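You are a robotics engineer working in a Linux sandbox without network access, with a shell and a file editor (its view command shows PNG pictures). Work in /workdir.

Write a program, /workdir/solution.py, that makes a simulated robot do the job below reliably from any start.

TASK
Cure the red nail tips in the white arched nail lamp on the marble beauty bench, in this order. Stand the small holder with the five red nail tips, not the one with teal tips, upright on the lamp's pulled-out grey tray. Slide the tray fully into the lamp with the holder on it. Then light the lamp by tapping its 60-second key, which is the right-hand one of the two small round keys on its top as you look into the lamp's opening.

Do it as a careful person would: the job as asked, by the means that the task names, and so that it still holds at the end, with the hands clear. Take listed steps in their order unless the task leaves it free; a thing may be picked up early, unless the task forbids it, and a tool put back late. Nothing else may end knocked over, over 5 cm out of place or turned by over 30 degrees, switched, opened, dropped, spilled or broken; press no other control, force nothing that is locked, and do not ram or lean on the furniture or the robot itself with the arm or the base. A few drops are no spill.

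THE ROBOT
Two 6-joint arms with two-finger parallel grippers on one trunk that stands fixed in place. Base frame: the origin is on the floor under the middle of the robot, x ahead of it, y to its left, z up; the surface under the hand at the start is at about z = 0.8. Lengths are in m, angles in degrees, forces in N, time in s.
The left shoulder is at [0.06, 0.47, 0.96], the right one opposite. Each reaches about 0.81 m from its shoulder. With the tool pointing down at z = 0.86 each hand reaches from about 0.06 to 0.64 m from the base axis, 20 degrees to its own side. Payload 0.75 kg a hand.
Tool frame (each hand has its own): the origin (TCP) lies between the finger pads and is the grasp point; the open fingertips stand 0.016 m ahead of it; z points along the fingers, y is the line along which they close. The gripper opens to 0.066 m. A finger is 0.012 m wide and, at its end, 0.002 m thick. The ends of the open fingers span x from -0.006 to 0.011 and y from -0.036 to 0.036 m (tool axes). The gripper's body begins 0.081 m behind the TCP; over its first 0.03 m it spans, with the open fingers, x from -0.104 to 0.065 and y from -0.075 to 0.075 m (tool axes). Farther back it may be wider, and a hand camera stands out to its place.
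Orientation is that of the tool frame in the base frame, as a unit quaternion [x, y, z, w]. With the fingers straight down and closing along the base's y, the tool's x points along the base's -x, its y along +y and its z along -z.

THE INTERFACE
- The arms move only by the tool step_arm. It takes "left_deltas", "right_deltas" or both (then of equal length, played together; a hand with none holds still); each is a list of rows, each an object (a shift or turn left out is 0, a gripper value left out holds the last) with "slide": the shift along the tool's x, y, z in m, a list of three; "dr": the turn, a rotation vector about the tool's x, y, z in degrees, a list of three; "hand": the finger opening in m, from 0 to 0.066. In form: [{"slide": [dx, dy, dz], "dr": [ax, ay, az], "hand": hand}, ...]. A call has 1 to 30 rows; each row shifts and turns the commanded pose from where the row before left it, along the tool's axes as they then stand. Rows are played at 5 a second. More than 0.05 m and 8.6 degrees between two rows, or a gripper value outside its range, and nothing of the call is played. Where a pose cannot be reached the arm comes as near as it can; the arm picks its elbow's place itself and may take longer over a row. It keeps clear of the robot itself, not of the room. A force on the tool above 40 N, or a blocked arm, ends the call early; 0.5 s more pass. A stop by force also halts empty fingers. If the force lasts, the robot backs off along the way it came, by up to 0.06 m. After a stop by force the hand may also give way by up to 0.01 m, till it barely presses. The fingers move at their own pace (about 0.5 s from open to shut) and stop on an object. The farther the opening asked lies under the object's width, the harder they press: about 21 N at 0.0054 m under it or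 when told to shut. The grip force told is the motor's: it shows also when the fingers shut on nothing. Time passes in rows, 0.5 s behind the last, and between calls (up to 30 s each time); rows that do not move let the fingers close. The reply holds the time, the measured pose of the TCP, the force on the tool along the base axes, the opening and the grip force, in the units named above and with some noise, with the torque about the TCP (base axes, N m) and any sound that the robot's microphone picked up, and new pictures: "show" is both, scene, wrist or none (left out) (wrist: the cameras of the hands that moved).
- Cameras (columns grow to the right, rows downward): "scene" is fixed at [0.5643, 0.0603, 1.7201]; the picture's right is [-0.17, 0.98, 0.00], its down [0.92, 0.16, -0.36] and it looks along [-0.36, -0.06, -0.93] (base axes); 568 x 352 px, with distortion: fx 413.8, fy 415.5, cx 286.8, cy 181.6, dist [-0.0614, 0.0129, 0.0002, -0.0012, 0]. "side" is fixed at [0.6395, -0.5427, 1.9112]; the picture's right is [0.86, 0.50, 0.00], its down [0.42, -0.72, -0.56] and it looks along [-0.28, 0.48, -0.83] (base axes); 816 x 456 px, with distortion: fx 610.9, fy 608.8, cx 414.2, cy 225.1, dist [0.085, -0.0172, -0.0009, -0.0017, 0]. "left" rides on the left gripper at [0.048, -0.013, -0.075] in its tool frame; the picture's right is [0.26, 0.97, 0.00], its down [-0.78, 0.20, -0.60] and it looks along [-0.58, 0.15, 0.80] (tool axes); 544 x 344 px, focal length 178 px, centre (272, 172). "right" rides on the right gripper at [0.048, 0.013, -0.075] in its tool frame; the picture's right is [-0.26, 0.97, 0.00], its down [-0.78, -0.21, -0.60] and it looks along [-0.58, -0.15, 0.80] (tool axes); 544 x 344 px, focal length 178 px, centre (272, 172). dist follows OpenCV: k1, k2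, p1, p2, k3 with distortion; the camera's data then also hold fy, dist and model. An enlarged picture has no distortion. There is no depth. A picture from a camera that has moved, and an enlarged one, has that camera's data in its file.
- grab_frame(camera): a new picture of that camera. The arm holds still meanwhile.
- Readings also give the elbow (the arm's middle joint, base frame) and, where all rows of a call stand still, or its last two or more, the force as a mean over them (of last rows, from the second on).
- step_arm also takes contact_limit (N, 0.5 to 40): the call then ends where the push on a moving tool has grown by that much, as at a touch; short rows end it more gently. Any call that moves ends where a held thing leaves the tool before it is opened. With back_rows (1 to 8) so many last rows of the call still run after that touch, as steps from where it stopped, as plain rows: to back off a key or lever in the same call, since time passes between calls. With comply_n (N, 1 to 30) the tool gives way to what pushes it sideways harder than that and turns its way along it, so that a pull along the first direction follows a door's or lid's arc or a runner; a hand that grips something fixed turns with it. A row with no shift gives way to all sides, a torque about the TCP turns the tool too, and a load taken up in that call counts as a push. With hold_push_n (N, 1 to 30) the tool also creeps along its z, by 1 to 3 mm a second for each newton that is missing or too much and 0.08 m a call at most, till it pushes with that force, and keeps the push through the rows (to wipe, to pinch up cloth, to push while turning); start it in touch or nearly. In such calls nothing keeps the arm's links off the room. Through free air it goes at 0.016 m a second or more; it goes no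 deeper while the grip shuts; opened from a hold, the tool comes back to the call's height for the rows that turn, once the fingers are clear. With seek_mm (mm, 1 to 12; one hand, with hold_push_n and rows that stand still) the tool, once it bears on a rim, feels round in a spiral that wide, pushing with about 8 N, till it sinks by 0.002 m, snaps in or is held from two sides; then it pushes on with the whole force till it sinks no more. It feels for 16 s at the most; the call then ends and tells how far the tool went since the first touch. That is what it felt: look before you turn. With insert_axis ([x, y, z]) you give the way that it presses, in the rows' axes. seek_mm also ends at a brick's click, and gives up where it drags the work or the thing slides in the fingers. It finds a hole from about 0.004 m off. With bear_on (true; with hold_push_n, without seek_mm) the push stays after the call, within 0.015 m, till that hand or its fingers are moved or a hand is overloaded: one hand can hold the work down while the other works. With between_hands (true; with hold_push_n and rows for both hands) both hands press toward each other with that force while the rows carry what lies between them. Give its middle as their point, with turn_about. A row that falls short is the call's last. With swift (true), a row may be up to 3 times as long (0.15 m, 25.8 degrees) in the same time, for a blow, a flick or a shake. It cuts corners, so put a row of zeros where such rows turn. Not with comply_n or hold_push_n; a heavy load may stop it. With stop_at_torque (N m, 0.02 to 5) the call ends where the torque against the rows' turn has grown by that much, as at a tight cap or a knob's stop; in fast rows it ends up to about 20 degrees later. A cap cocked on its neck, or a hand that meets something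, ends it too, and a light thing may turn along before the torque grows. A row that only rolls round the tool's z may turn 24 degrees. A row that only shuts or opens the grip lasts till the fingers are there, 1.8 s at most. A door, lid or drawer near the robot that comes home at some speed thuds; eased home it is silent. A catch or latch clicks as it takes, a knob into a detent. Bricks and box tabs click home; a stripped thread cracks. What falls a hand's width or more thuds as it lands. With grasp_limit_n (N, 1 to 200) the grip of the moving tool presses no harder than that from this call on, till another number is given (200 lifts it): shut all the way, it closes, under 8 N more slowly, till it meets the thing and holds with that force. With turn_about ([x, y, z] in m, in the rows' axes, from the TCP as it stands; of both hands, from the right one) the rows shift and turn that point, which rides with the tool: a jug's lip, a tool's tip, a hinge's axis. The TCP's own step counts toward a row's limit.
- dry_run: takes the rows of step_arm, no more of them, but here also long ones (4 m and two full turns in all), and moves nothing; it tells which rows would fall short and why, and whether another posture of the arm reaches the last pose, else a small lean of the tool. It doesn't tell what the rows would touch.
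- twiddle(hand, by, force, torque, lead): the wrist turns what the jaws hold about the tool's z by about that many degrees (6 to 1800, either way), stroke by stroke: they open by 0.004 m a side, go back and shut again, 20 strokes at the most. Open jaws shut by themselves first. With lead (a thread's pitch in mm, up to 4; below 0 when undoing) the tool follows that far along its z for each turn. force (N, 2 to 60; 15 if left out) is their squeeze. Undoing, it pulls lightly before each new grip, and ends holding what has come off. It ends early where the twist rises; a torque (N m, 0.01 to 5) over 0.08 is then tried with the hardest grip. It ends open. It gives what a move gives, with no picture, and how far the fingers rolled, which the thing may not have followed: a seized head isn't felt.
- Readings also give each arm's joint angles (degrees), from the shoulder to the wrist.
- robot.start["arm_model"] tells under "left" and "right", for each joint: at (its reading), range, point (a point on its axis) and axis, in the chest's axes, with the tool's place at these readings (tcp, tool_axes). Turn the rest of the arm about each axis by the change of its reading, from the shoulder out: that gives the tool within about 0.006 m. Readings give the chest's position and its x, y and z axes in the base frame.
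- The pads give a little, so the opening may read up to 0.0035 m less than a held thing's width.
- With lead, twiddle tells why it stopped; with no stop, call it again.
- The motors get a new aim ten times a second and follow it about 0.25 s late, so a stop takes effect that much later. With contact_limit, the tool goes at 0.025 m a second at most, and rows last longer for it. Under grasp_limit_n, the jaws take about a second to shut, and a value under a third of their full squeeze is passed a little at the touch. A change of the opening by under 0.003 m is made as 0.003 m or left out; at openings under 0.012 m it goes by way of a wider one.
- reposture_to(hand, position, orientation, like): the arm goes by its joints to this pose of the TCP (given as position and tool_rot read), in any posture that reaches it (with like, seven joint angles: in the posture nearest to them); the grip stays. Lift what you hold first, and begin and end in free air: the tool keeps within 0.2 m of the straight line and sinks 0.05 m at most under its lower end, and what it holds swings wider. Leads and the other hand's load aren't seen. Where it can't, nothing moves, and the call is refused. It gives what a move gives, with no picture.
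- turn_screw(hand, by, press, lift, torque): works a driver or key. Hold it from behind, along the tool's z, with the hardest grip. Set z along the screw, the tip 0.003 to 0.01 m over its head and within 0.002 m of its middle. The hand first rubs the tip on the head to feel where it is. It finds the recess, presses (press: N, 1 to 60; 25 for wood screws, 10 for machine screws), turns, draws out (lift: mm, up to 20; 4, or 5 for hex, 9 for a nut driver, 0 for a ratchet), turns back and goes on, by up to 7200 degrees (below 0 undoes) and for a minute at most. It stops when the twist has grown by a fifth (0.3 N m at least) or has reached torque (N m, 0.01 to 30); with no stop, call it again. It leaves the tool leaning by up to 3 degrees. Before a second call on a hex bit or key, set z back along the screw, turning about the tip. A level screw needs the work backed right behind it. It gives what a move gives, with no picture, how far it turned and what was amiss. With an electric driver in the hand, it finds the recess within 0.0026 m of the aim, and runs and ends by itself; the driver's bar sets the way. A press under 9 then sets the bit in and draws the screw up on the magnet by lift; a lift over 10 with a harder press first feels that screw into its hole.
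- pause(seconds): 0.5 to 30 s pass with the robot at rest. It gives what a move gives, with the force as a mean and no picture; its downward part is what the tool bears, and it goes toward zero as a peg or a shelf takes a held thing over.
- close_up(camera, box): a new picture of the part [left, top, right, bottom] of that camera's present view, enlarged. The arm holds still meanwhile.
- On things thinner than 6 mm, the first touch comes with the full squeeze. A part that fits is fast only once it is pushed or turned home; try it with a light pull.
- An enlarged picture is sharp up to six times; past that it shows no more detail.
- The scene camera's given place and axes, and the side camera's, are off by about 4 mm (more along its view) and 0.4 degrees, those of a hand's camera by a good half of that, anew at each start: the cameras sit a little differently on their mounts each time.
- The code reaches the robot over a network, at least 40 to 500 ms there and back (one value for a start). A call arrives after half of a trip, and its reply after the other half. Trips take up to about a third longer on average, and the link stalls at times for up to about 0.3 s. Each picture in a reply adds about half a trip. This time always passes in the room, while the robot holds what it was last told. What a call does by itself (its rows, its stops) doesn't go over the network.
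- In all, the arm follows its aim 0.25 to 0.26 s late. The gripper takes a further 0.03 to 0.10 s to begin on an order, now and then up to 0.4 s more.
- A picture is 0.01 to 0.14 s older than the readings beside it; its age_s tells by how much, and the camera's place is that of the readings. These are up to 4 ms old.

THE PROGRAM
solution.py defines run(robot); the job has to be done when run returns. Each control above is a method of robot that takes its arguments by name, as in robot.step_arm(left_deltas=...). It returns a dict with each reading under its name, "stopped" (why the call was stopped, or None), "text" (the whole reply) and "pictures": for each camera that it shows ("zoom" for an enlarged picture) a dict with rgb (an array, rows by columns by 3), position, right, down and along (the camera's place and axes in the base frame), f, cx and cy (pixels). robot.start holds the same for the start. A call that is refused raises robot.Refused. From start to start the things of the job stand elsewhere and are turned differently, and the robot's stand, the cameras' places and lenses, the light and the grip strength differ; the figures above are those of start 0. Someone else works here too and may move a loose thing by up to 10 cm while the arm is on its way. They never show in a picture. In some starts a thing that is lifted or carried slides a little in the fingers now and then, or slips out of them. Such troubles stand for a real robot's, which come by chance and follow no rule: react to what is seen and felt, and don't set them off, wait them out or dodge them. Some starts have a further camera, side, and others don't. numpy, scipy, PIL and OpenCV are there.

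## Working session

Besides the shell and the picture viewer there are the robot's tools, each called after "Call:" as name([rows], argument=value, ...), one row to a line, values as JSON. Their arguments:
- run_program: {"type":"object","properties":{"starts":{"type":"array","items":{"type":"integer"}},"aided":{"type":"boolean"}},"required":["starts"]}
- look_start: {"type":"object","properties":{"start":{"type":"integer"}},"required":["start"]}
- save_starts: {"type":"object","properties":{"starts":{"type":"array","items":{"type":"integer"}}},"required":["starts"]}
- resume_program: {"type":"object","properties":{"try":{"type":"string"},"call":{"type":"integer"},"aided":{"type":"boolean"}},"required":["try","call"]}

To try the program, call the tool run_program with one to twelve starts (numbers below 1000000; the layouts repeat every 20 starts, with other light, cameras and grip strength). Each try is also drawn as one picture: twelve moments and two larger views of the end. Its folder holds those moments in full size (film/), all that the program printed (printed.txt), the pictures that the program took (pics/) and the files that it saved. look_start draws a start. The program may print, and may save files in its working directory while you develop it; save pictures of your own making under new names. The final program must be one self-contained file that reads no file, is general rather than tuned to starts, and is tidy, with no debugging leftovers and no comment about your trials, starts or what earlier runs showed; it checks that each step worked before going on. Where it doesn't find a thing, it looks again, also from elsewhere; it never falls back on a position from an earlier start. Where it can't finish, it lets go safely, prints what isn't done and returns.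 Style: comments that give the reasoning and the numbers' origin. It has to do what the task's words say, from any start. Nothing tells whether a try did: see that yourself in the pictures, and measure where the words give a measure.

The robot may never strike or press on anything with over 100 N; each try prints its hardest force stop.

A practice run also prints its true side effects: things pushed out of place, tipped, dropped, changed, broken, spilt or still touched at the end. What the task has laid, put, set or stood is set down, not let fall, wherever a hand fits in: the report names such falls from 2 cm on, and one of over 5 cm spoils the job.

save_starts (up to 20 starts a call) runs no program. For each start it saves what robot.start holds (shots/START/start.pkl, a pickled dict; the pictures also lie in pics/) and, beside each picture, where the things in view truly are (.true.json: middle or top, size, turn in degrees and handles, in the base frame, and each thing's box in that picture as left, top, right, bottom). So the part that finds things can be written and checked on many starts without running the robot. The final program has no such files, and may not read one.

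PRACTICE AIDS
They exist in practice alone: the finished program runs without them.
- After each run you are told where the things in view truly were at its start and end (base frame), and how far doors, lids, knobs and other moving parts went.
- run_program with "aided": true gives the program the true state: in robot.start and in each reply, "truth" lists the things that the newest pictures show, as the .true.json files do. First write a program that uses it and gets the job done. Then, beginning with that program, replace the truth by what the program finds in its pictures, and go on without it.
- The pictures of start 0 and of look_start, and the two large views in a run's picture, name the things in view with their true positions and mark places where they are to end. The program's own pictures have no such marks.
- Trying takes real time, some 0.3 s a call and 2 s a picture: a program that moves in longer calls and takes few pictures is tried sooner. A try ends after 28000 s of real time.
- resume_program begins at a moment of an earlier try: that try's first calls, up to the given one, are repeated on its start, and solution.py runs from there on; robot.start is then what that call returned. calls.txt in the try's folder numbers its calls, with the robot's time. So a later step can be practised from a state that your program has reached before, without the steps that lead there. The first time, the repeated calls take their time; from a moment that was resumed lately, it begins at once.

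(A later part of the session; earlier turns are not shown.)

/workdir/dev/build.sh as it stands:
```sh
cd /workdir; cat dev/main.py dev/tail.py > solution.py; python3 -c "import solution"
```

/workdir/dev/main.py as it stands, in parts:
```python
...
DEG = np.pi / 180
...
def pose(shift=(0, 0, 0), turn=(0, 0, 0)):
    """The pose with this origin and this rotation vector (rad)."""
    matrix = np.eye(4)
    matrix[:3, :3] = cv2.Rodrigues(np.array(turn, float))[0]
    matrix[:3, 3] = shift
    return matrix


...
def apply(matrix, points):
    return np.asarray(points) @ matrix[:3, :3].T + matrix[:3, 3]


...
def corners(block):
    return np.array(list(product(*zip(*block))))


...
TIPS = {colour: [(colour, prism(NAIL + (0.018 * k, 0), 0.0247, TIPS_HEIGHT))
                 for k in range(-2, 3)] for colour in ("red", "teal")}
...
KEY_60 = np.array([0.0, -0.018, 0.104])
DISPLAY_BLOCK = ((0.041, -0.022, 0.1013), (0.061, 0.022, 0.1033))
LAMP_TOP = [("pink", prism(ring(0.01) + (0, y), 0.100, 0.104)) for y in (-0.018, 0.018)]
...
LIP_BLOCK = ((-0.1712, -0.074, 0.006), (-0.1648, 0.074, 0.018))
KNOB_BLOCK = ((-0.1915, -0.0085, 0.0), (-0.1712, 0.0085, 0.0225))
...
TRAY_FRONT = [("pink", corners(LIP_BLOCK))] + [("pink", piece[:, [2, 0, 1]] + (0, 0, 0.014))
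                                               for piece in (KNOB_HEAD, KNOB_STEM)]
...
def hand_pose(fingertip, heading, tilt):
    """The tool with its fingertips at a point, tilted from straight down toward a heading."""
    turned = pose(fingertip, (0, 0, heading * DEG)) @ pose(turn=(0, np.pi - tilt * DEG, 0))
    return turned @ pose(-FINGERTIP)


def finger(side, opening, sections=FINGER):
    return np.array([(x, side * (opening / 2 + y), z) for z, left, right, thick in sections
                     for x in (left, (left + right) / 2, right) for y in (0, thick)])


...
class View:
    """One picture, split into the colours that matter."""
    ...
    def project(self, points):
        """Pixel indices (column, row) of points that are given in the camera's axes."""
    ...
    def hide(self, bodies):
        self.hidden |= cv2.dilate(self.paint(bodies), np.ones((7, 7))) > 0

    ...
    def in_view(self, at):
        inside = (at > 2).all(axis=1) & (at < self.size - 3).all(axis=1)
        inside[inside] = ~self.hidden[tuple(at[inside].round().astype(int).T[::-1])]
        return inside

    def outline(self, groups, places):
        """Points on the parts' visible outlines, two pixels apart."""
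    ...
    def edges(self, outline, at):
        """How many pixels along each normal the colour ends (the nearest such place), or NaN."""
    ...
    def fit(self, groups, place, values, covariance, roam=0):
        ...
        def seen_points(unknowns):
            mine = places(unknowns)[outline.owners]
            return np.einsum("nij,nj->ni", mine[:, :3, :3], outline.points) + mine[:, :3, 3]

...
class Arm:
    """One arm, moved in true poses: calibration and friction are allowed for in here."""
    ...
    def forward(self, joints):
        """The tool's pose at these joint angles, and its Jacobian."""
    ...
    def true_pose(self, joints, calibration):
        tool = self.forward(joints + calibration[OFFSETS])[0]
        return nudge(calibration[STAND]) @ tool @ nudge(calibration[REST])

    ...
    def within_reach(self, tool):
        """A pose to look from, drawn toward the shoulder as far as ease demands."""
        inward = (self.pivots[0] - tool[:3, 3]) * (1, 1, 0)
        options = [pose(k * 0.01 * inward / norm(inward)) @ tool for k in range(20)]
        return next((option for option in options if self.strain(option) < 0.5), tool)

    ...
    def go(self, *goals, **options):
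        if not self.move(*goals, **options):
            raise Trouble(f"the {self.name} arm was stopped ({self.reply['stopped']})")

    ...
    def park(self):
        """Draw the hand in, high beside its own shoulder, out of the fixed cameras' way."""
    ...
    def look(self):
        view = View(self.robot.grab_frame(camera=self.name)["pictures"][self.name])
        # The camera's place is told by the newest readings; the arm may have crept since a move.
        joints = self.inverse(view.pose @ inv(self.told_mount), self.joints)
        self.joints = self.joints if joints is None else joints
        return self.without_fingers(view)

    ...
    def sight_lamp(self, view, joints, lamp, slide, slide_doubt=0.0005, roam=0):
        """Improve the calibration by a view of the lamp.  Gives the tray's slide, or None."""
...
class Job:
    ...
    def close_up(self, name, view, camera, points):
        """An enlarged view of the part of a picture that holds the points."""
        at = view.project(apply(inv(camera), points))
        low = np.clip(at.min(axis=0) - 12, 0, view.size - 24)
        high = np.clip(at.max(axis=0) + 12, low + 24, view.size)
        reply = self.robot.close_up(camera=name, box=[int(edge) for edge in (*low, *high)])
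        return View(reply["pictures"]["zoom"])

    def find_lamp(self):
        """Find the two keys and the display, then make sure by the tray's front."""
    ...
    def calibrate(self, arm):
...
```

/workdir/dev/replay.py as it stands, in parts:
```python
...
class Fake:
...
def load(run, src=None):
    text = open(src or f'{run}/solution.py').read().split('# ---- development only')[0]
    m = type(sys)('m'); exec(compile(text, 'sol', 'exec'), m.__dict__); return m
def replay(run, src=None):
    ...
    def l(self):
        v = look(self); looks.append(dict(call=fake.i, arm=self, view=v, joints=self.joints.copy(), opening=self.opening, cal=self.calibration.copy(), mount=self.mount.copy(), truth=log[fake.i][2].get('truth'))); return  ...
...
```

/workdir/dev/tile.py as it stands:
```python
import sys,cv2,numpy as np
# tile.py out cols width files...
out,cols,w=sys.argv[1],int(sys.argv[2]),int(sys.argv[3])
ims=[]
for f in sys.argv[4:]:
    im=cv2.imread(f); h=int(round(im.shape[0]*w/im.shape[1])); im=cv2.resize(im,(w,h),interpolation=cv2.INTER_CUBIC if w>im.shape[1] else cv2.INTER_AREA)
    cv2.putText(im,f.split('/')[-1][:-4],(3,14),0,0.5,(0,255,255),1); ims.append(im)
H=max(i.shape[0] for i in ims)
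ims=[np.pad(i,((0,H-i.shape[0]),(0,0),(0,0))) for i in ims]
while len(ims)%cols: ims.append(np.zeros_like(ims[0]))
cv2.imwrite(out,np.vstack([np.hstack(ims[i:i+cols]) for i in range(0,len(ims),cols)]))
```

View /tmp/m.png

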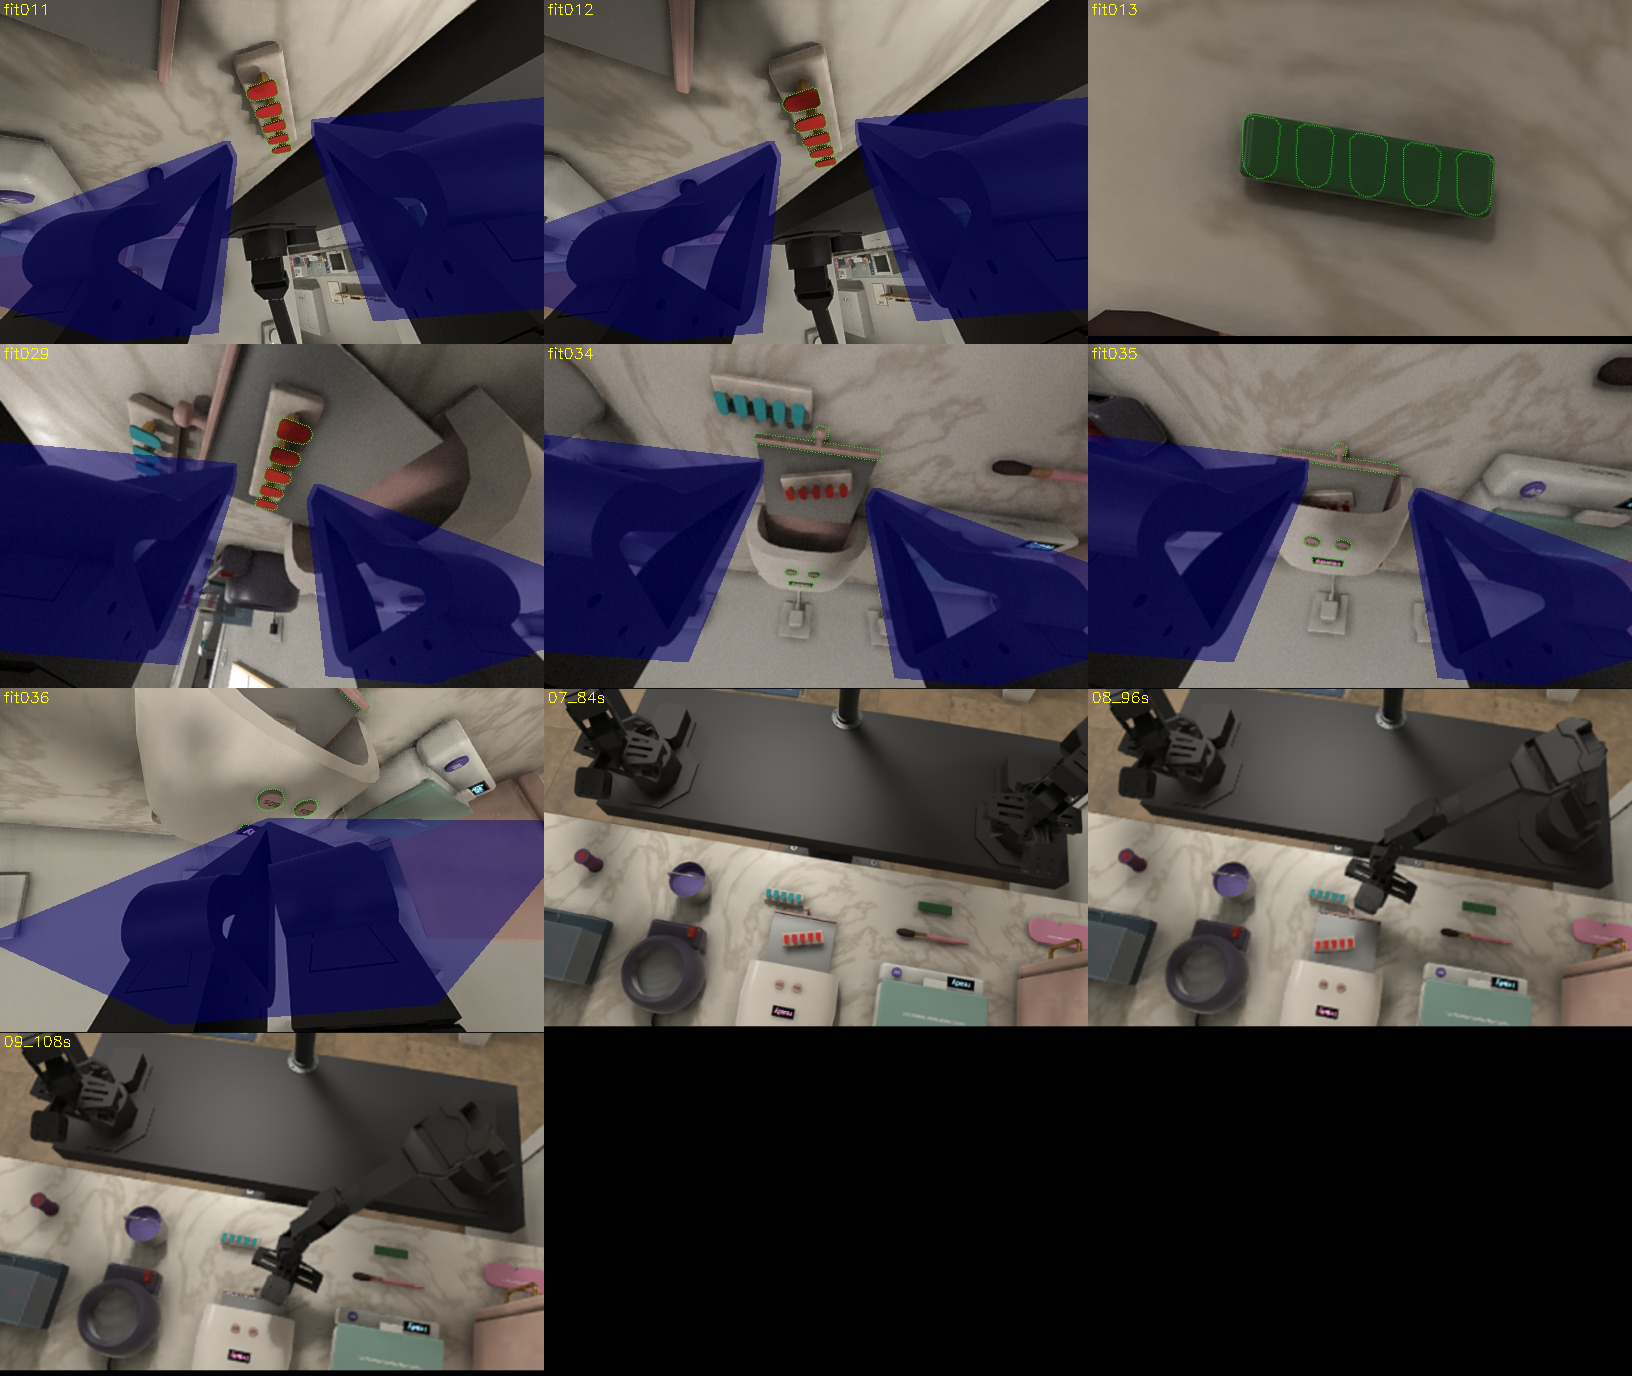

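```bash
cd /workdir && cat > dev/t15.py <<'E'
# joint torque (from the read force) against the order's lead
import sys; sys.path.insert(0,'dev')
from replay import *
np.set_printoptions(precision=2, suppress=True, linewidth=200)
rows=[]
for run in sys.argv[1:]:
    m=load(run); log=pickle.load(open(f'{run}/log.pkl','rb')); fake=Fake(log); DEG=m.DEG
    mv=m.Arm.move
    def f(self,*a,**k):
        ok=mv(self,*a,**k)
        if ok:
            J=self.forward(self.joints)[1]; w=np.r_[self.reply[self.name+'_ft_force'],self.reply[self.name+'_wrist_torque']]
            rows.append(np.r_[(self.order-self.joints)/DEG, J.T@w])
        return ok
    m.Arm.move=f
    try:
        with contextlib.redirect_stdout(io.StringIO()): m.run(fake)
    except End: pass
R=np.array(rows)
for j in range(6):
    A=np.c_[R[:,j],np.ones(len(R))]; c,res,*_=np.linalg.lstsq(A,R[:,6+j],rcond=None)
    print(j,'Nm/deg',c,'Nm/rad',c[0]/DEG,'rms',np.std(A@c-R[:,6+j]),'range',R[:,j].min(),R[:,j].max(),R[:,6+j].min(),R[:,6+j].max())
print(R[:40])
print([r['stopped'] for n,k,r in log if r['stopped']])
E
python3 dev/t15.py runs/007_start0 runs/008_start0
```

```text
0 Nm/deg [-1.22 -0.06] Nm/rad -70.06572861709625 rms 0.7353846432178737 range -0.7807309006110488 0.4556567062412721 -3.170514733821309 1.2606894668627158
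1 Nm/deg [-0.88 -0.97] Nm/rad -50.29440376330742 rms 2.2393822819345814 range -2.868116029516857 0.3144891974517753 -4.029753636963587 4.128039645677295
2 Nm/deg [-5.13 -1.86] Nm/rad -293.91038693913913 rms 2.8765917281097035 range -1.8185492495371747 0.5090581485314423 -6.6928773241087205 6.962393657255069
3 Nm/deg [-0.27  0.11] Nm/rad -15.210545387473498 rms 0.3089148453016606 range -0.7432880390481122 0.5655477719044257 -0.530650161636153 0.916113488722495
4 Nm/deg [0.62 0.52] Nm/rad 35.24172414444206 rms 2.5839871611077854 range -0.8500250496294212 1.066249603793587 -6.433229008279675 5.329266162257245
5 Nm/deg [0.02 0.01] Nm/rad 1.0262925200205857 rms 0.05003051910651539 range -0.7143395933604115 0.7047707596277735 -0.07823454811395261 0.11470619048238304
[[ 0.18 -0.38 -0.72 -0.13  0.1   0.15 -1.12  2.97  6.88  0.08  4.34 -0.01]
 [-0.1  -2.54  0.34 -0.2  -0.47 -0.07  0.56  0.08 -5.42 -0.06 -3.64 -0.01]
 [-0.09 -0.18 -0.99  0.04  0.15 -0.16  0.93  1.99  6.16 -0.25  3.62 -0.03]
 [ 0.26 -0.01 -0.27  0.35 -0.18 -0.22 -0.79 -3.55 -2.96  0.39 -0.73  0.03]
 [ 0.15 -0.08 -0.13  0.55 -0.15 -0.41 -1.36 -3.47 -2.89  0.16 -0.74 -0.02]
 [ 0.26  0.25 -1.82 -0.19  0.8   0.65  1.23  2.57  5.2  -0.16  5.33 -0.02]
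 [-0.13 -2.55 -1.5   0.16  0.58  0.22  0.33  3.76  1.57 -0.41 -0.58 -0.01]
 [-0.17 -2.12 -1.2   0.19  1.07  0.04 -1.77 -1.4  -6.69  0.25 -6.43 -0.01]
 [ 0.17  0.31 -1.72 -0.36  0.62  0.07 -0.81  2.58  5.87  0.09  3.85 -0.02]
 [-0.15 -2.6   0.25  0.02 -0.65 -0.43  0.77 -0.18 -5.18 -0.06 -3.43 -0.04]
 [-0.16 -0.46 -0.53  0.18  0.15 -0.34  1.26  2.19  5.74 -0.09  3.31 -0.02]
 [ 0.04  0.04  0.23 -0.1  -0.8  -0.04 -0.46 -2.42 -2.69 -0.23 -0.47  0.05]
 [-0.43  0.06  0.03  0.44 -0.57 -0.6   0.1  -2.02 -2.05 -0.   -0.3   0.07]
 [-0.31  0.2  -0.83  0.25 -0.44 -0.25  0.45  1.01  4.69  0.28  2.64 -0.02]
 [-0.28  0.22 -0.16  0.04 -0.3  -0.02  0.12 -2.5  -2.52 -0.03 -0.46  0.04]
 [-0.21 -0.06 -0.73  0.13 -0.34  0.09  0.26  0.1   3.61  0.29  2.2   0.06]
 [ 0.09 -0.08 -0.07  0.16 -0.63 -0.38 -0.54 -1.51 -0.33 -0.11  0.48  0.02]
 [ 0.06  0.   -0.01  0.25 -0.5  -0.43  0.14 -2.45 -2.41 -0.17 -0.52 -0.05]
 [-0.2  -2.13 -0.61  0.4   0.1  -0.71  1.02  4.13  2.86  0.31  0.21 -0.07]
 [-0.17 -0.33 -0.97  0.42  0.5  -0.46  1.25  1.89  5.78 -0.05  3.71 -0.03]
 [-0.21 -0.67  0.34  0.57 -0.69 -0.65  0.15 -2.65 -2.48  0.09 -0.72 -0.07]
 [-0.06 -0.61  0.51 -0.11 -0.85 -0.38  0.12 -2.88 -2.37  0.34 -0.54  0.09]
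 [ 0.04 -0.39  0.03  0.11 -0.2  -0.53 -1.13 -2.99 -2.44 -0.03 -0.62  0.08]
 [-0.24 -2.87 -0.11  0.02  0.52 -0.21 -0.12  0.68 -4.66  0.32 -4.    0.1 ]
 [-0.17 -2.45 -0.46 -0.06  0.72 -0.15  0.    0.33 -4.99  0.4  -4.18  0.11]
 [-0.1  -2.41 -0.87 -0.06  0.21  0.36  0.61  3.86  2.6   0.12  0.26  0.01]
 [ 0.18 -0.38 -0.7  -0.17 -0.1  -0.14 -1.37  3.05  6.96  0.02  4.36  0.05]
 [-0.15 -2.57  0.35 -0.04 -0.54 -0.37  0.44  0.28 -5.08  0.03 -3.49  0.06]
 [-0.2  -0.15 -1.    0.39  0.17 -0.59  0.92  1.77  6.02 -0.19  3.58 -0.01]
 [ 0.29 -0.02 -0.3   0.44 -0.16 -0.23 -0.51 -3.18 -2.72  0.38 -0.76  0.02]
 [ 0.23  0.13 -0.58  0.29  0.03  0.18 -0.92 -3.22 -2.9   0.27 -0.93 -0.02]
 [ 0.27 -0.23  0.17  0.37 -0.56  0.1  -1.06 -3.48 -3.05  0.28 -0.93 -0.04]
 [ 0.24 -0.1  -0.22  0.27 -0.12  0.09 -0.6  -2.53 -1.56  0.12 -0.04 -0.03]
 [ 0.15 -2.55 -0.54  0.29  0.08  0.08 -3.17 -0.54 -6.1   0.01 -5.22 -0.02]
 [-0.2  -0.94 -0.61  0.14  0.09 -0.07  0.26 -0.2   0.52 -0.02  0.7  -0.02]
 [-0.   -1.97 -1.12  0.16  0.51  0.07  0.89  4.01  4.17 -0.53  2.01 -0.02]
 [ 0.46 -0.04 -1.48 -0.44  0.62  0.32 -0.49  2.15  5.8   0.24  4.06 -0.02]
 [-0.03 -2.68 -0.18 -0.03  0.04 -0.16  0.35 -0.36 -5.01 -0.06 -3.25  0.04]
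 [-0.13 -0.3  -0.97  0.26  0.3  -0.56  1.17  1.45  5.37 -0.05  3.33 -0.01]
 [ 0.11 -0.36  0.27 -0.1  -0.66 -0.02 -0.3  -2.42 -2.27 -0.21 -0.26  0.05]]
["stopped in row 3 (right hand): the force on the tool changed by as much as was asked; the commanded pose now lies on the row's line, as far along as the tool got"]
```

```bash
cd /workdir && cat > dev/probe5.py <<'E'


def run(robot):
    job = Job(robot)
    job.find_lamp()
    for name in ("scene", "side"):
        if name in robot.start["pictures"]:
            view = View(robot.grab_frame(camera=name)["pictures"][name])
            job.close_up(name, view, view.pose, apply(job.lamp, np.vstack([corners(DISPLAY_BLOCK), KEY_60 + (-0.012, -0.012, 0), KEY_60 + (-0.012, 0.05, 0)])))
            job.close_up(name, view, view.pose, apply(job.lamp, np.vstack([corners(LIP_BLOCK), corners(KNOB_BLOCK)])))
    for arm in job.arms:
        job.calibrate(arm)
        s = arm.side
        for (x, y, z), h, t in [((-0.14, 0.0, 0.15), -10, 25), ((-0.07, 0.02, 0.14), -25, 25), ((-0.04, 0.02, 0.135), -45, 32), ((-0.10, 0.04, 0.14), -50, 10),
                                ((-0.21, 0, 0.125), -8, 15), ((-0.20, 0, 0.07), -10, 20), ((-0.22, 0.0, 0.06), 10, 40), ((-0.17, 0.03, 0.06), -40, 15),
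                                ((-0.16, 0.04, 0.06), -75, 25), ((-0.19, -0.02, 0.08), 25, 10)]:
            arm.go(arm.within_reach(job.lamp @ hand_pose((x, y * s, z), h * s, t)))
            view = arm.look()
            arm.sight_lamp(view, arm.joints, job.lamp, 0)
            for pts in (np.vstack([corners(DISPLAY_BLOCK), KEY_60 + (-0.012, -0.012, 0), KEY_60 + (-0.012, 0.05, 0)]), np.vstack([corners(LIP_BLOCK), corners(KNOB_BLOCK)])):
                at = view.project(apply(inv(arm.camera) @ job.lamp, pts))
                if view.in_view(at).mean() > 0.7:
                    job.close_up(arm.name, view, arm.camera, apply(job.lamp, pts))
        arm.park()
E
cat dev/main.py dev/probe5.py dev/tail.py > solution.py
```

```text
(no output)
```

Call:
run_program(starts=[0])

```text
start 0: the program ran to its end; ended at 94 s after 95 calls; force stops 0; side effects: none; picture: runs/009_start0/film.png
truly, at the start (base frame, m): nail tip stand middle [0.281, 0.061, 0.812], turned -45.0 degrees; nail lamp tray inside top [0.425, -0.01, 0.809], turned -90.0 degrees; nail lamp tray middle [0.424, -0.01, 0.808], slid to 0.115 (shut 0.0, open 0.115); nail lamp sixty second button middle [0.53, -0.028, 0.901], slid to -0.0 (shut 0.0, open 0.003); nail tip stand middle [0.326, -0.07, 0.812], turned -90.0 degrees; wax pot middle [0.34, -0.29, 0.851], turned -90.0 degrees; ultraviolet steriliser start button middle [0.458, 0.21, 0.846], slid to -0.0 (shut 0.0, open 0.003); wax warmer power switch middle [0.455, -0.25, 0.855], turned to -7.0 degrees (shut -7.0, open 7.0); nail lamp thirty second button middle [0.53, 0.008, 0.901], slid to -0.0 (shut 0.0, open 0.003); hair slide middle [0.29, 0.29, 0.806], turned -90.0 degrees; face brush middle [0.36, 0.29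, 0.807], turned -90.0 degrees; wax warmer heat dial middle [0.429, -0.32, 0.824], turned to 0.0 degrees (shut 0.0, open 90.0); nail lamp middle [0.567, -0.01, 0.851], turned -90.0 degrees; ultraviolet steriliser lid middle [0.539, 0.29, 0.866], turned to -0.0 degrees (shut 0.0, open 100.0); ultraviolet steriliser middle [0.521, 0.29, 0.829], turned -90.0 degrees; wax warmer middle [0.535, -0.29, 0.842], turned -90.0 degrees
truly, at the end (base frame, m): nail tip stand middle [0.281, 0.061, 0.812], turned -45.0 degrees; nail lamp tray inside top [0.425, -0.01, 0.809], turned -90.0 degrees; nail lamp tray middle [0.424, -0.01, 0.808], slid to 0.115 (shut 0.0, open 0.115); nail lamp sixty second button middle [0.53, -0.028, 0.901], slid to -0.0 (shut 0.0, open 0.003); cosmetics fridge power switch middle [0.415, 0.54, 1.097], turned to 7.0 degrees (shut -7.0, open 7.0); wax pot middle [0.34, -0.29, 0.851], turned -90.0 degrees; hair slide middle [0.29, 0.29, 0.806], turned -90.0 degrees; face brush middle [0.36, 0.29, 0.807], turned -90.0 degrees; wax warmer heat dial middle [0.429, -0.32, 0.824], turned to 0.0 degrees (shut 0.0, open 90.0); wax warmer power switch middle [0.455, -0.25, 0.855], turned to -7.0 degrees (shut -7.0, open 7.0); heated roller middle [0.33, -0.56, 0.833], turned -90.0 degrees; cosmetics fridge door middle [0.405, 0.609, 0.94], turned to 0.0 degrees (shut 0.0, open 110.0); ultraviolet steriliser start button middle [0.458, 0.21, 0.846], slid to -0.0 (shut 0.0, open 0.003); gel eye mask middle [0.3, 0.59, 0.806], turned -90.0 degrees; ultraviolet steriliser lid middle [0.539, 0.29, 0.866], turned to -0.0 degrees (shut 0.0, open 100.0); ultraviolet steriliser middle [0.521, 0.29, 0.829], turned -90.0 degrees
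truly, parts that move: nail lamp tray slides from 0 (shut) to 115 (open) mm: 115 at the start, 115 to 115 on the way, 115 at the end; nail lamp sixty second button slides from 0 (shut) to 3 (open) mm: -0 at the start, -0 to -0 on the way, -0 at the end; ultraviolet steriliser start button slides from 0 (shut) to 3 (open) mm: -0 at the start, -0 to -0 on the way, -0 at the end; wax warmer power switch turns from -7 (shut) to 7 (open) degrees: -7 at the start, -7 to -7 on the way, -7 at the end; nail lamp thirty second button slides from 0 (shut) to 3 (open) mm: -0 at the start, -0 to -0 on the way, -0 at the end; wax warmer heat dial turns from 0 (shut) to 90 (open) degrees: 0 at the start, 0 to 0 on the way, 0 at the end; ultraviolet steriliser lid turns from 0 (shut) to 100 (open) degrees: -0 at the start, -0 to -0 on the way, -0 at the end; cosmetics fridge power switch turns from -7 (shut) to 7 (open) degrees: 7 at the start, 7 to 7 on the way, 7 at the end
7 c61 pink seen 0.50 match 0.96 [ 0.2 -0.1 -0.2  2.1 -2.2  1. ] [-11.7  -2.4  -2.6] [-0.1 -0.  -0.2] slide -0.0
    mv c62 r t65.1 to [378.5  -8.3 950. ] miss [-0.1 -0.3  0.9] F [-11.7, -22.2, -4.7] el 62 wr 72 gap 0.0661 
  fit#18 c63 pink seen 0.52 match 0.80 [ 0.1 -0.1 -0.3  2.2 -2.1  0.5] [-12.1  -0.6  -3.5] [ 0.  -0.2  0.3] slide -0.2
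    mv c65 r t66.9 to [448.4 -28.4 940. ] miss [ 0.7 -0.7 -3.6] F [-15.7, -18.4, -3.5] el 60 wr 65 gap 0.0661 
  fit#19 c66 pink seen 0.50 match 0.83 [-0.  -0.1 -0.4  2.1 -2.1  0.3] [-12.6   0.2  -4.1] [ 0.2 -0.1 -0. ] slide 0.0
    mv c68 r t68.9 to [478.4 -28.5 935. ] miss [-1.6  0.2 -3.8] F [17.5, 19.6, 2.2] el 66 wr 51 gap 0.0661 
  fit#20 c69 pink seen 0.47 match 0.89 [-0.  -0.2 -0.3  2.3 -2.2  0.1] [-12.3  -0.1  -4.4] [-0.2 -0.2 -0.2] slide 0.0
    mv c70 r t70.9 to [418.4 -48.4 940. ] miss [-1.3  1.6  0.3] F [-16.9, -20.6, -6.6] el 52 wr 82 gap 0.0661 
  fit#21 c71 pink seen 0.88 match 0.88 [-0.  -0.2 -0.2  2.3 -2.3  0.1] [-12.3  -0.   -3.9] [-0.1 -0.1 -0.1] slide 0.0
    mv c72 r t73.6 to [308.5  -8.1 925. ] miss [-0.1  1.2 -2.2] F [0.0, -2.5, 2.6] el 67 wr 76 gap 0.0661 
  fit#22 c73 pink seen 1.00 match 0.92 [-0.  -0.2 -0.2  2.3 -2.3  0.2] [-12.2  -0.1  -4. ] [-0.  -0.1 -0. ] slide -0.0
    mv c76 r t75.3 to [318.5  -8.2 870. ] miss [ 1.1 -1.2 -1.5] F [2.9, 4.0, 6.3] el 76 wr 63 gap 0.0661 
  fit#23 c77 pink seen 0.99 match 0.80 [-0.1 -0.2 -0.1  2.3 -2.3  0.1] [-11.9   0.1  -2.9] [-0.4 -0.4 -0. ] slide -0.2
    mv c80 r t77.9 to [298.5  -8.1 860. ] miss [-0.8 -1.  -0.9] F [-3.4, -21.1, 1.3] el 77 wr 70 gap 0.0661 
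  fit#24 c81 pink seen 1.00 match 0.77 [-0.1 -0.2 -0.1  2.4 -2.3  0.1] [-11.5   0.1  -2.7] [-0.3 -0.3 -0. ] slide -0.0
    mv c84 r t81.4 to [348.4 -38.2 860. ] miss [ 1.3 -0.4 -0. ] F [-10.3, -16.3, 0.4] el 82 wr 55 gap 0.0661 
  fit#25 c85 pink seen 0.94 match 0.82 [-0.1 -0.1 -0.2  2.4 -2.2  0.1] [-11.4  -0.1  -2.4] [-0.3 -0.1  0.1] slide -0.1
    mv c88 r t84.2 to [358.4 -48.2 860. ] miss [-0.8  0.9  2.2] F [11.7, 15.7, -3.0] el 93 wr 42 gap 0.0661 
  fit#26 c89 pink seen 0.50 match 0.92 [-0.1 -0.1 -0.3  2.4 -2.2  0.1] [-11.4  -0.4  -2.3] [-0.2 -0.2 -0.1] slide -0.1
    mv c91 r t89.5 to [323.6   3.1 880. ] miss [ 1.6 -0.8  0. ] F [-11.4, -25.7, -3.6] el 53 wr 85 gap 0.0661 
  fit#27 c92 pink seen 0.74 match 0.92 [-0.1 -0.  -0.3  2.4 -2.2  0.2] [-11.4  -0.6  -2.2] [-0.1 -0.1 -0.1] slide 0.0
    mv c94 r t91.6 to [312.4 -13.2 973.6] miss [ 0.3 -0.1  1. ] F [-1.9, -3.7, -9.4] el 47 wr 97 gap 0.0661
```

```bash
cd /workdir && sh dev/build.sh && cat > dev/bundle.py <<'E'
import sys; sys.path.insert(0,'dev')
from replay import *
import main as n, cv2
from main import pose, inv, apply, DEG, prism, ring, corners
np.set_printoptions(precision=2, suppress=True, linewidth=200)
def bundle(items, priors):
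    names=list(priors); sd=np.concatenate([np.atleast_1d(priors[k]) for k in names]).astype(float); N=len(sd)
    idx=np.cumsum([0]+[len(np.atleast_1d(priors[k])) for k in names])
    P=lambda u:{k:(u*sd)[a:b] for k,a,b in zip(names,idx,idx[1:])}
    u=np.zeros(N); I=np.eye(N)
    for w in (8,4,2,1.5,1,1):
        H=I.copy(); g=-u.copy(); match=[]
        for v,groups,pl,deps in items:
            o=v.outline(groups,np.array(pl(P(u))))
            if len(o.points)<10: match.append(0); continue
            def seen(u):
                M=np.array(pl(P(u)))[o.owners]; return np.einsum('nij,nj->ni',M[:,:3,:3],o.points)+M[:,:3,3]
            at=v.project(seen(u)); noise=np.hypot(0.5,0.0002*v.picture['f']/seen(u)[:,2])
            J=np.zeros((len(at),N))
            for k,a,b in zip(names,idx,idx[1:]):
                if k in deps or '#' not in k:
                    for j in range(a,b): J[:,j]=((v.project(seen(u+0.001*I[j]))-at)*o.normals).sum(1)/(0.001*noise)
            r=np.nan_to_num(v.edges(o,at)/noise,nan=1e3); W=0.25/(1+(r/w)**2)*(r<1e3)
            H+=J.T*W@J; g+=J.T@(W*r); match.append(np.mean(abs(r)<1.6))
        u=u+np.linalg.solve(H,g)
    return P(u),P(np.sqrt(np.diag(inv(H)))),np.array(match)
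def S(c,s): return pose(c)@np.diag(list(1+np.array(s)/100)+[1])@pose(-np.array(c))
if __name__=='__main__':
    m, job, looks, log = replay(sys.argv[1])
    groups=[n.LAMP_TOP[:1],n.LAMP_TOP[1:2],n.LAMP_TOP[2:],n.TRAY_FRONT[:1],n.TRAY_FRONT[1:2],n.TIPS['teal'],n.TIPS['red']]
    lamp=pose((0.530,-0.01,0.8)); teal=pose((0.326,-0.07,0.8),(0,0,-np.pi/2)); red=pose((0.281,0.061,0.8),(0,0,-np.pi/4))
    def world(C,p):
        T=C@lamp; k=p['key']; d=p['disp']; l=p['lip']; b=p['knob']; t=p['tips']
        H=lambda h,q:C@h@pose((q[0]/1e3,q[1]/1e3,0),(0,0,q[2]*DEG))@pose((0,0,t[0]/1e3))@S((0,0,0),(t[1],t[2],0))
        return [T@pose((0,0,k[0]/1e3))@S((0,y,0.104),(k[1],k[1],k[2])) for y in (-.018,.018)]+[T@pose((d[0]/1e3,0,d[1]/1e3))@S((.051,0,.1033),(d[2],d[3],d[4])),
                T@pose((l[0]/1e3,0,l[1]/1e3))@S((-.168,0,.012),l[2:5]),T@pose((b[0]/1e3,0,b[1]/1e3))@S((-.1857,0,.014),(b[2],b[3],b[3])),H(teal,p['teal']),H(red,p['red'])]
    pri=dict(key=[2,10,50],disp=[3,2,15,10,50],lip=[3,2,20,3,20],knob=[3,2,20,10],tips=[1,2,5],teal=[.4,.4,.4],red=[.4,.4,.4])
    items=[]; byc={L['call']:L for L in looks}; arms={a.name:a for a in job.arms}
    for a in arms: pri['cal#'+a]=[.7,.7,.7,2,2,2,5,5,5,.2,.2,1]; pri['mount#'+a]=[2,2,2,.3,.3,.3]
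    for c in ('scene','side'): pri['cam#'+c]=[5,5,8,.4,.4,.4]
    L=None
    for c,(name,k,r) in enumerate(log):
        if name not in('grab_frame','close_up'): continue
        cam=k['camera']; pic=list(r['pictures'].values())[0]; v=n.View(pic)
        if cam in arms:
            if c in byc: L=byc[c]; pri[f"rest#{c}"]=[.7,.7,.7,.2,.2,.2]
            a=arms[cam]; a.opening=L['opening']; v.hide(apply(inv(a.mount),n.finger(s,a.opening)) for s in(-1,1))
            def pl(p,a=a,L=L):
                cal=a.calibration.copy(); q=p['cal#'+a.name]; cal[:12]+=q*np.r_[[DEG]*6,[1e-3]*3,[DEG]*3]; cal[12:]=p[f"rest#{L['call']}"]*np.r_[[1e-3]*3,[DEG]*3]; mo=p['mount#'+a.name]
                return world(inv(lamp@inv(job.lamp)@a.true_pose(L['joints'],cal)@a.mount@pose(mo[:3]/1e3,mo[3:]*DEG)),p)
            items.append((v,groups,pl,{'cal#'+cam,'mount#'+cam,f"rest#{L['call']}"}))
        elif name=='close_up' and cam=='scene':
            def pl(p,v=v,cam=cam):
                q=p['cam#'+cam]; return world(inv(lamp@inv(job.lamp)@v.pose@pose(q[:3]/1e3,q[3:]*DEG)),p)
            items.append((v,groups,pl,{'cam#'+cam}))
    p,e,match=bundle(items,pri)
    print(match, match.mean())
    for k in pri:
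        if 'rest' not in k: print(k,p[k],'+-',e[k])
    print(np.array([p[k] for k in p if 'rest' in k]).std(0))
    ims=[]
    for v,g,pl,_ in items:
        if v.picture['f']<400: continue
        P_=np.array(pl(p)); o=v.outline(g,P_); im=v.picture['rgb'][:,:,::-1].copy()
        for pt,ow in zip(o.points,o.owners):
            uu=v.project(apply(P_[ow],pt)).round().astype(int); cv2.circle(im,tuple(map(int,uu)),1,(0,255,0),-1)
        cv2.imwrite(f'/tmp/b{len(ims):02d}.png',im); ims.append(1)
    print(len(ims))
E
rm -f /tmp/b??.png; time python3 dev/bundle.py runs/009_start0 && python3 dev/tile.py /tmp/m.png 4 480 $(ls /tmp/b??.png | head -16)
```

```text
[0.82 1.   0.9  0.86 0.83 0.79 0.64 0.97 0.56 0.97 0.58 0.94 0.72 0.92 0.73 0.84 0.94 0.85 0.83 0.75 0.86 0.71 0.66 0.83 0.73 0.81 0.81 0.8  0.7  0.83 0.82 0.92 0.91 0.93 0.58 0.99 0.71 0.99 0.84
 0.86 0.7  0.97 0.88 0.89 0.73 0.92 0.79 0.55 0.87 0.9  0.82 0.81 0.86 0.93 0.91 0.87] 0.8237305702717179
key [-1.23 -2.29  4.72] +- [0.73 0.19 0.92]
disp [ -0.88  -1.84  -1.99  -0.92 -33.64] +- [0.09 0.75 0.54 0.2  3.01]
lip [ -0.1   -0.31 -17.87   0.15  -6.15] +- [0.16 0.7  0.93 0.13 0.87]
knob [-0.03  0.01 -5.42 -5.37] +- [0.17 0.7  0.76 0.36]
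tips [ 0.5  -0.5  -2.43] +- [0.7  0.11 0.17]
teal [-0.09  0.19  0.  ] +- [0.07 0.17 0.04]
red [ 0.3   0.07 -0.05] +- [0.18 0.12 0.08]
cal#left [ 0.04  0.23  0.06  0.23  0.08  0.11 -0.19 -0.44  3.97 -0.04  0.18 -0.04] +- [0.44 0.32 0.32 0.11 0.19 0.35 3.63 2.83 2.31 0.15 0.13 0.46]
mount#left [-0.04  0.2  -0.4   0.12 -0.12 -0.09] +- [0.64 0.94 0.75 0.11 0.2  0.25]
cal#right [ 0.08  0.31  0.02  0.12  0.03  0.01 -0.83  1.07  3.69  0.04  0.16 -0.06] +- [0.44 0.31 0.31 0.11 0.18 0.35 3.64 2.84 2.32 0.15 0.13 0.46]
mount#right [-0.66  0.47 -0.11  0.02  0.17  0.15] +- [0.65 0.98 0.77 0.12 0.2  0.25]
cam#scene [ 2.45 -1.07 -1.06  0.05 -0.15 -0.05] +- [0.91 2.   0.98 0.12 0.05 0.04]
cam#side [0. 0. 0. 0. 0. 0.] +- [5.  5.  8.  0.4 0.4 0.4]
[0.22 0.23 0.21 0.04 0.06 0.06]
28
real	0m31.745s
user	0m51.912s
sys	0m1.044s
```

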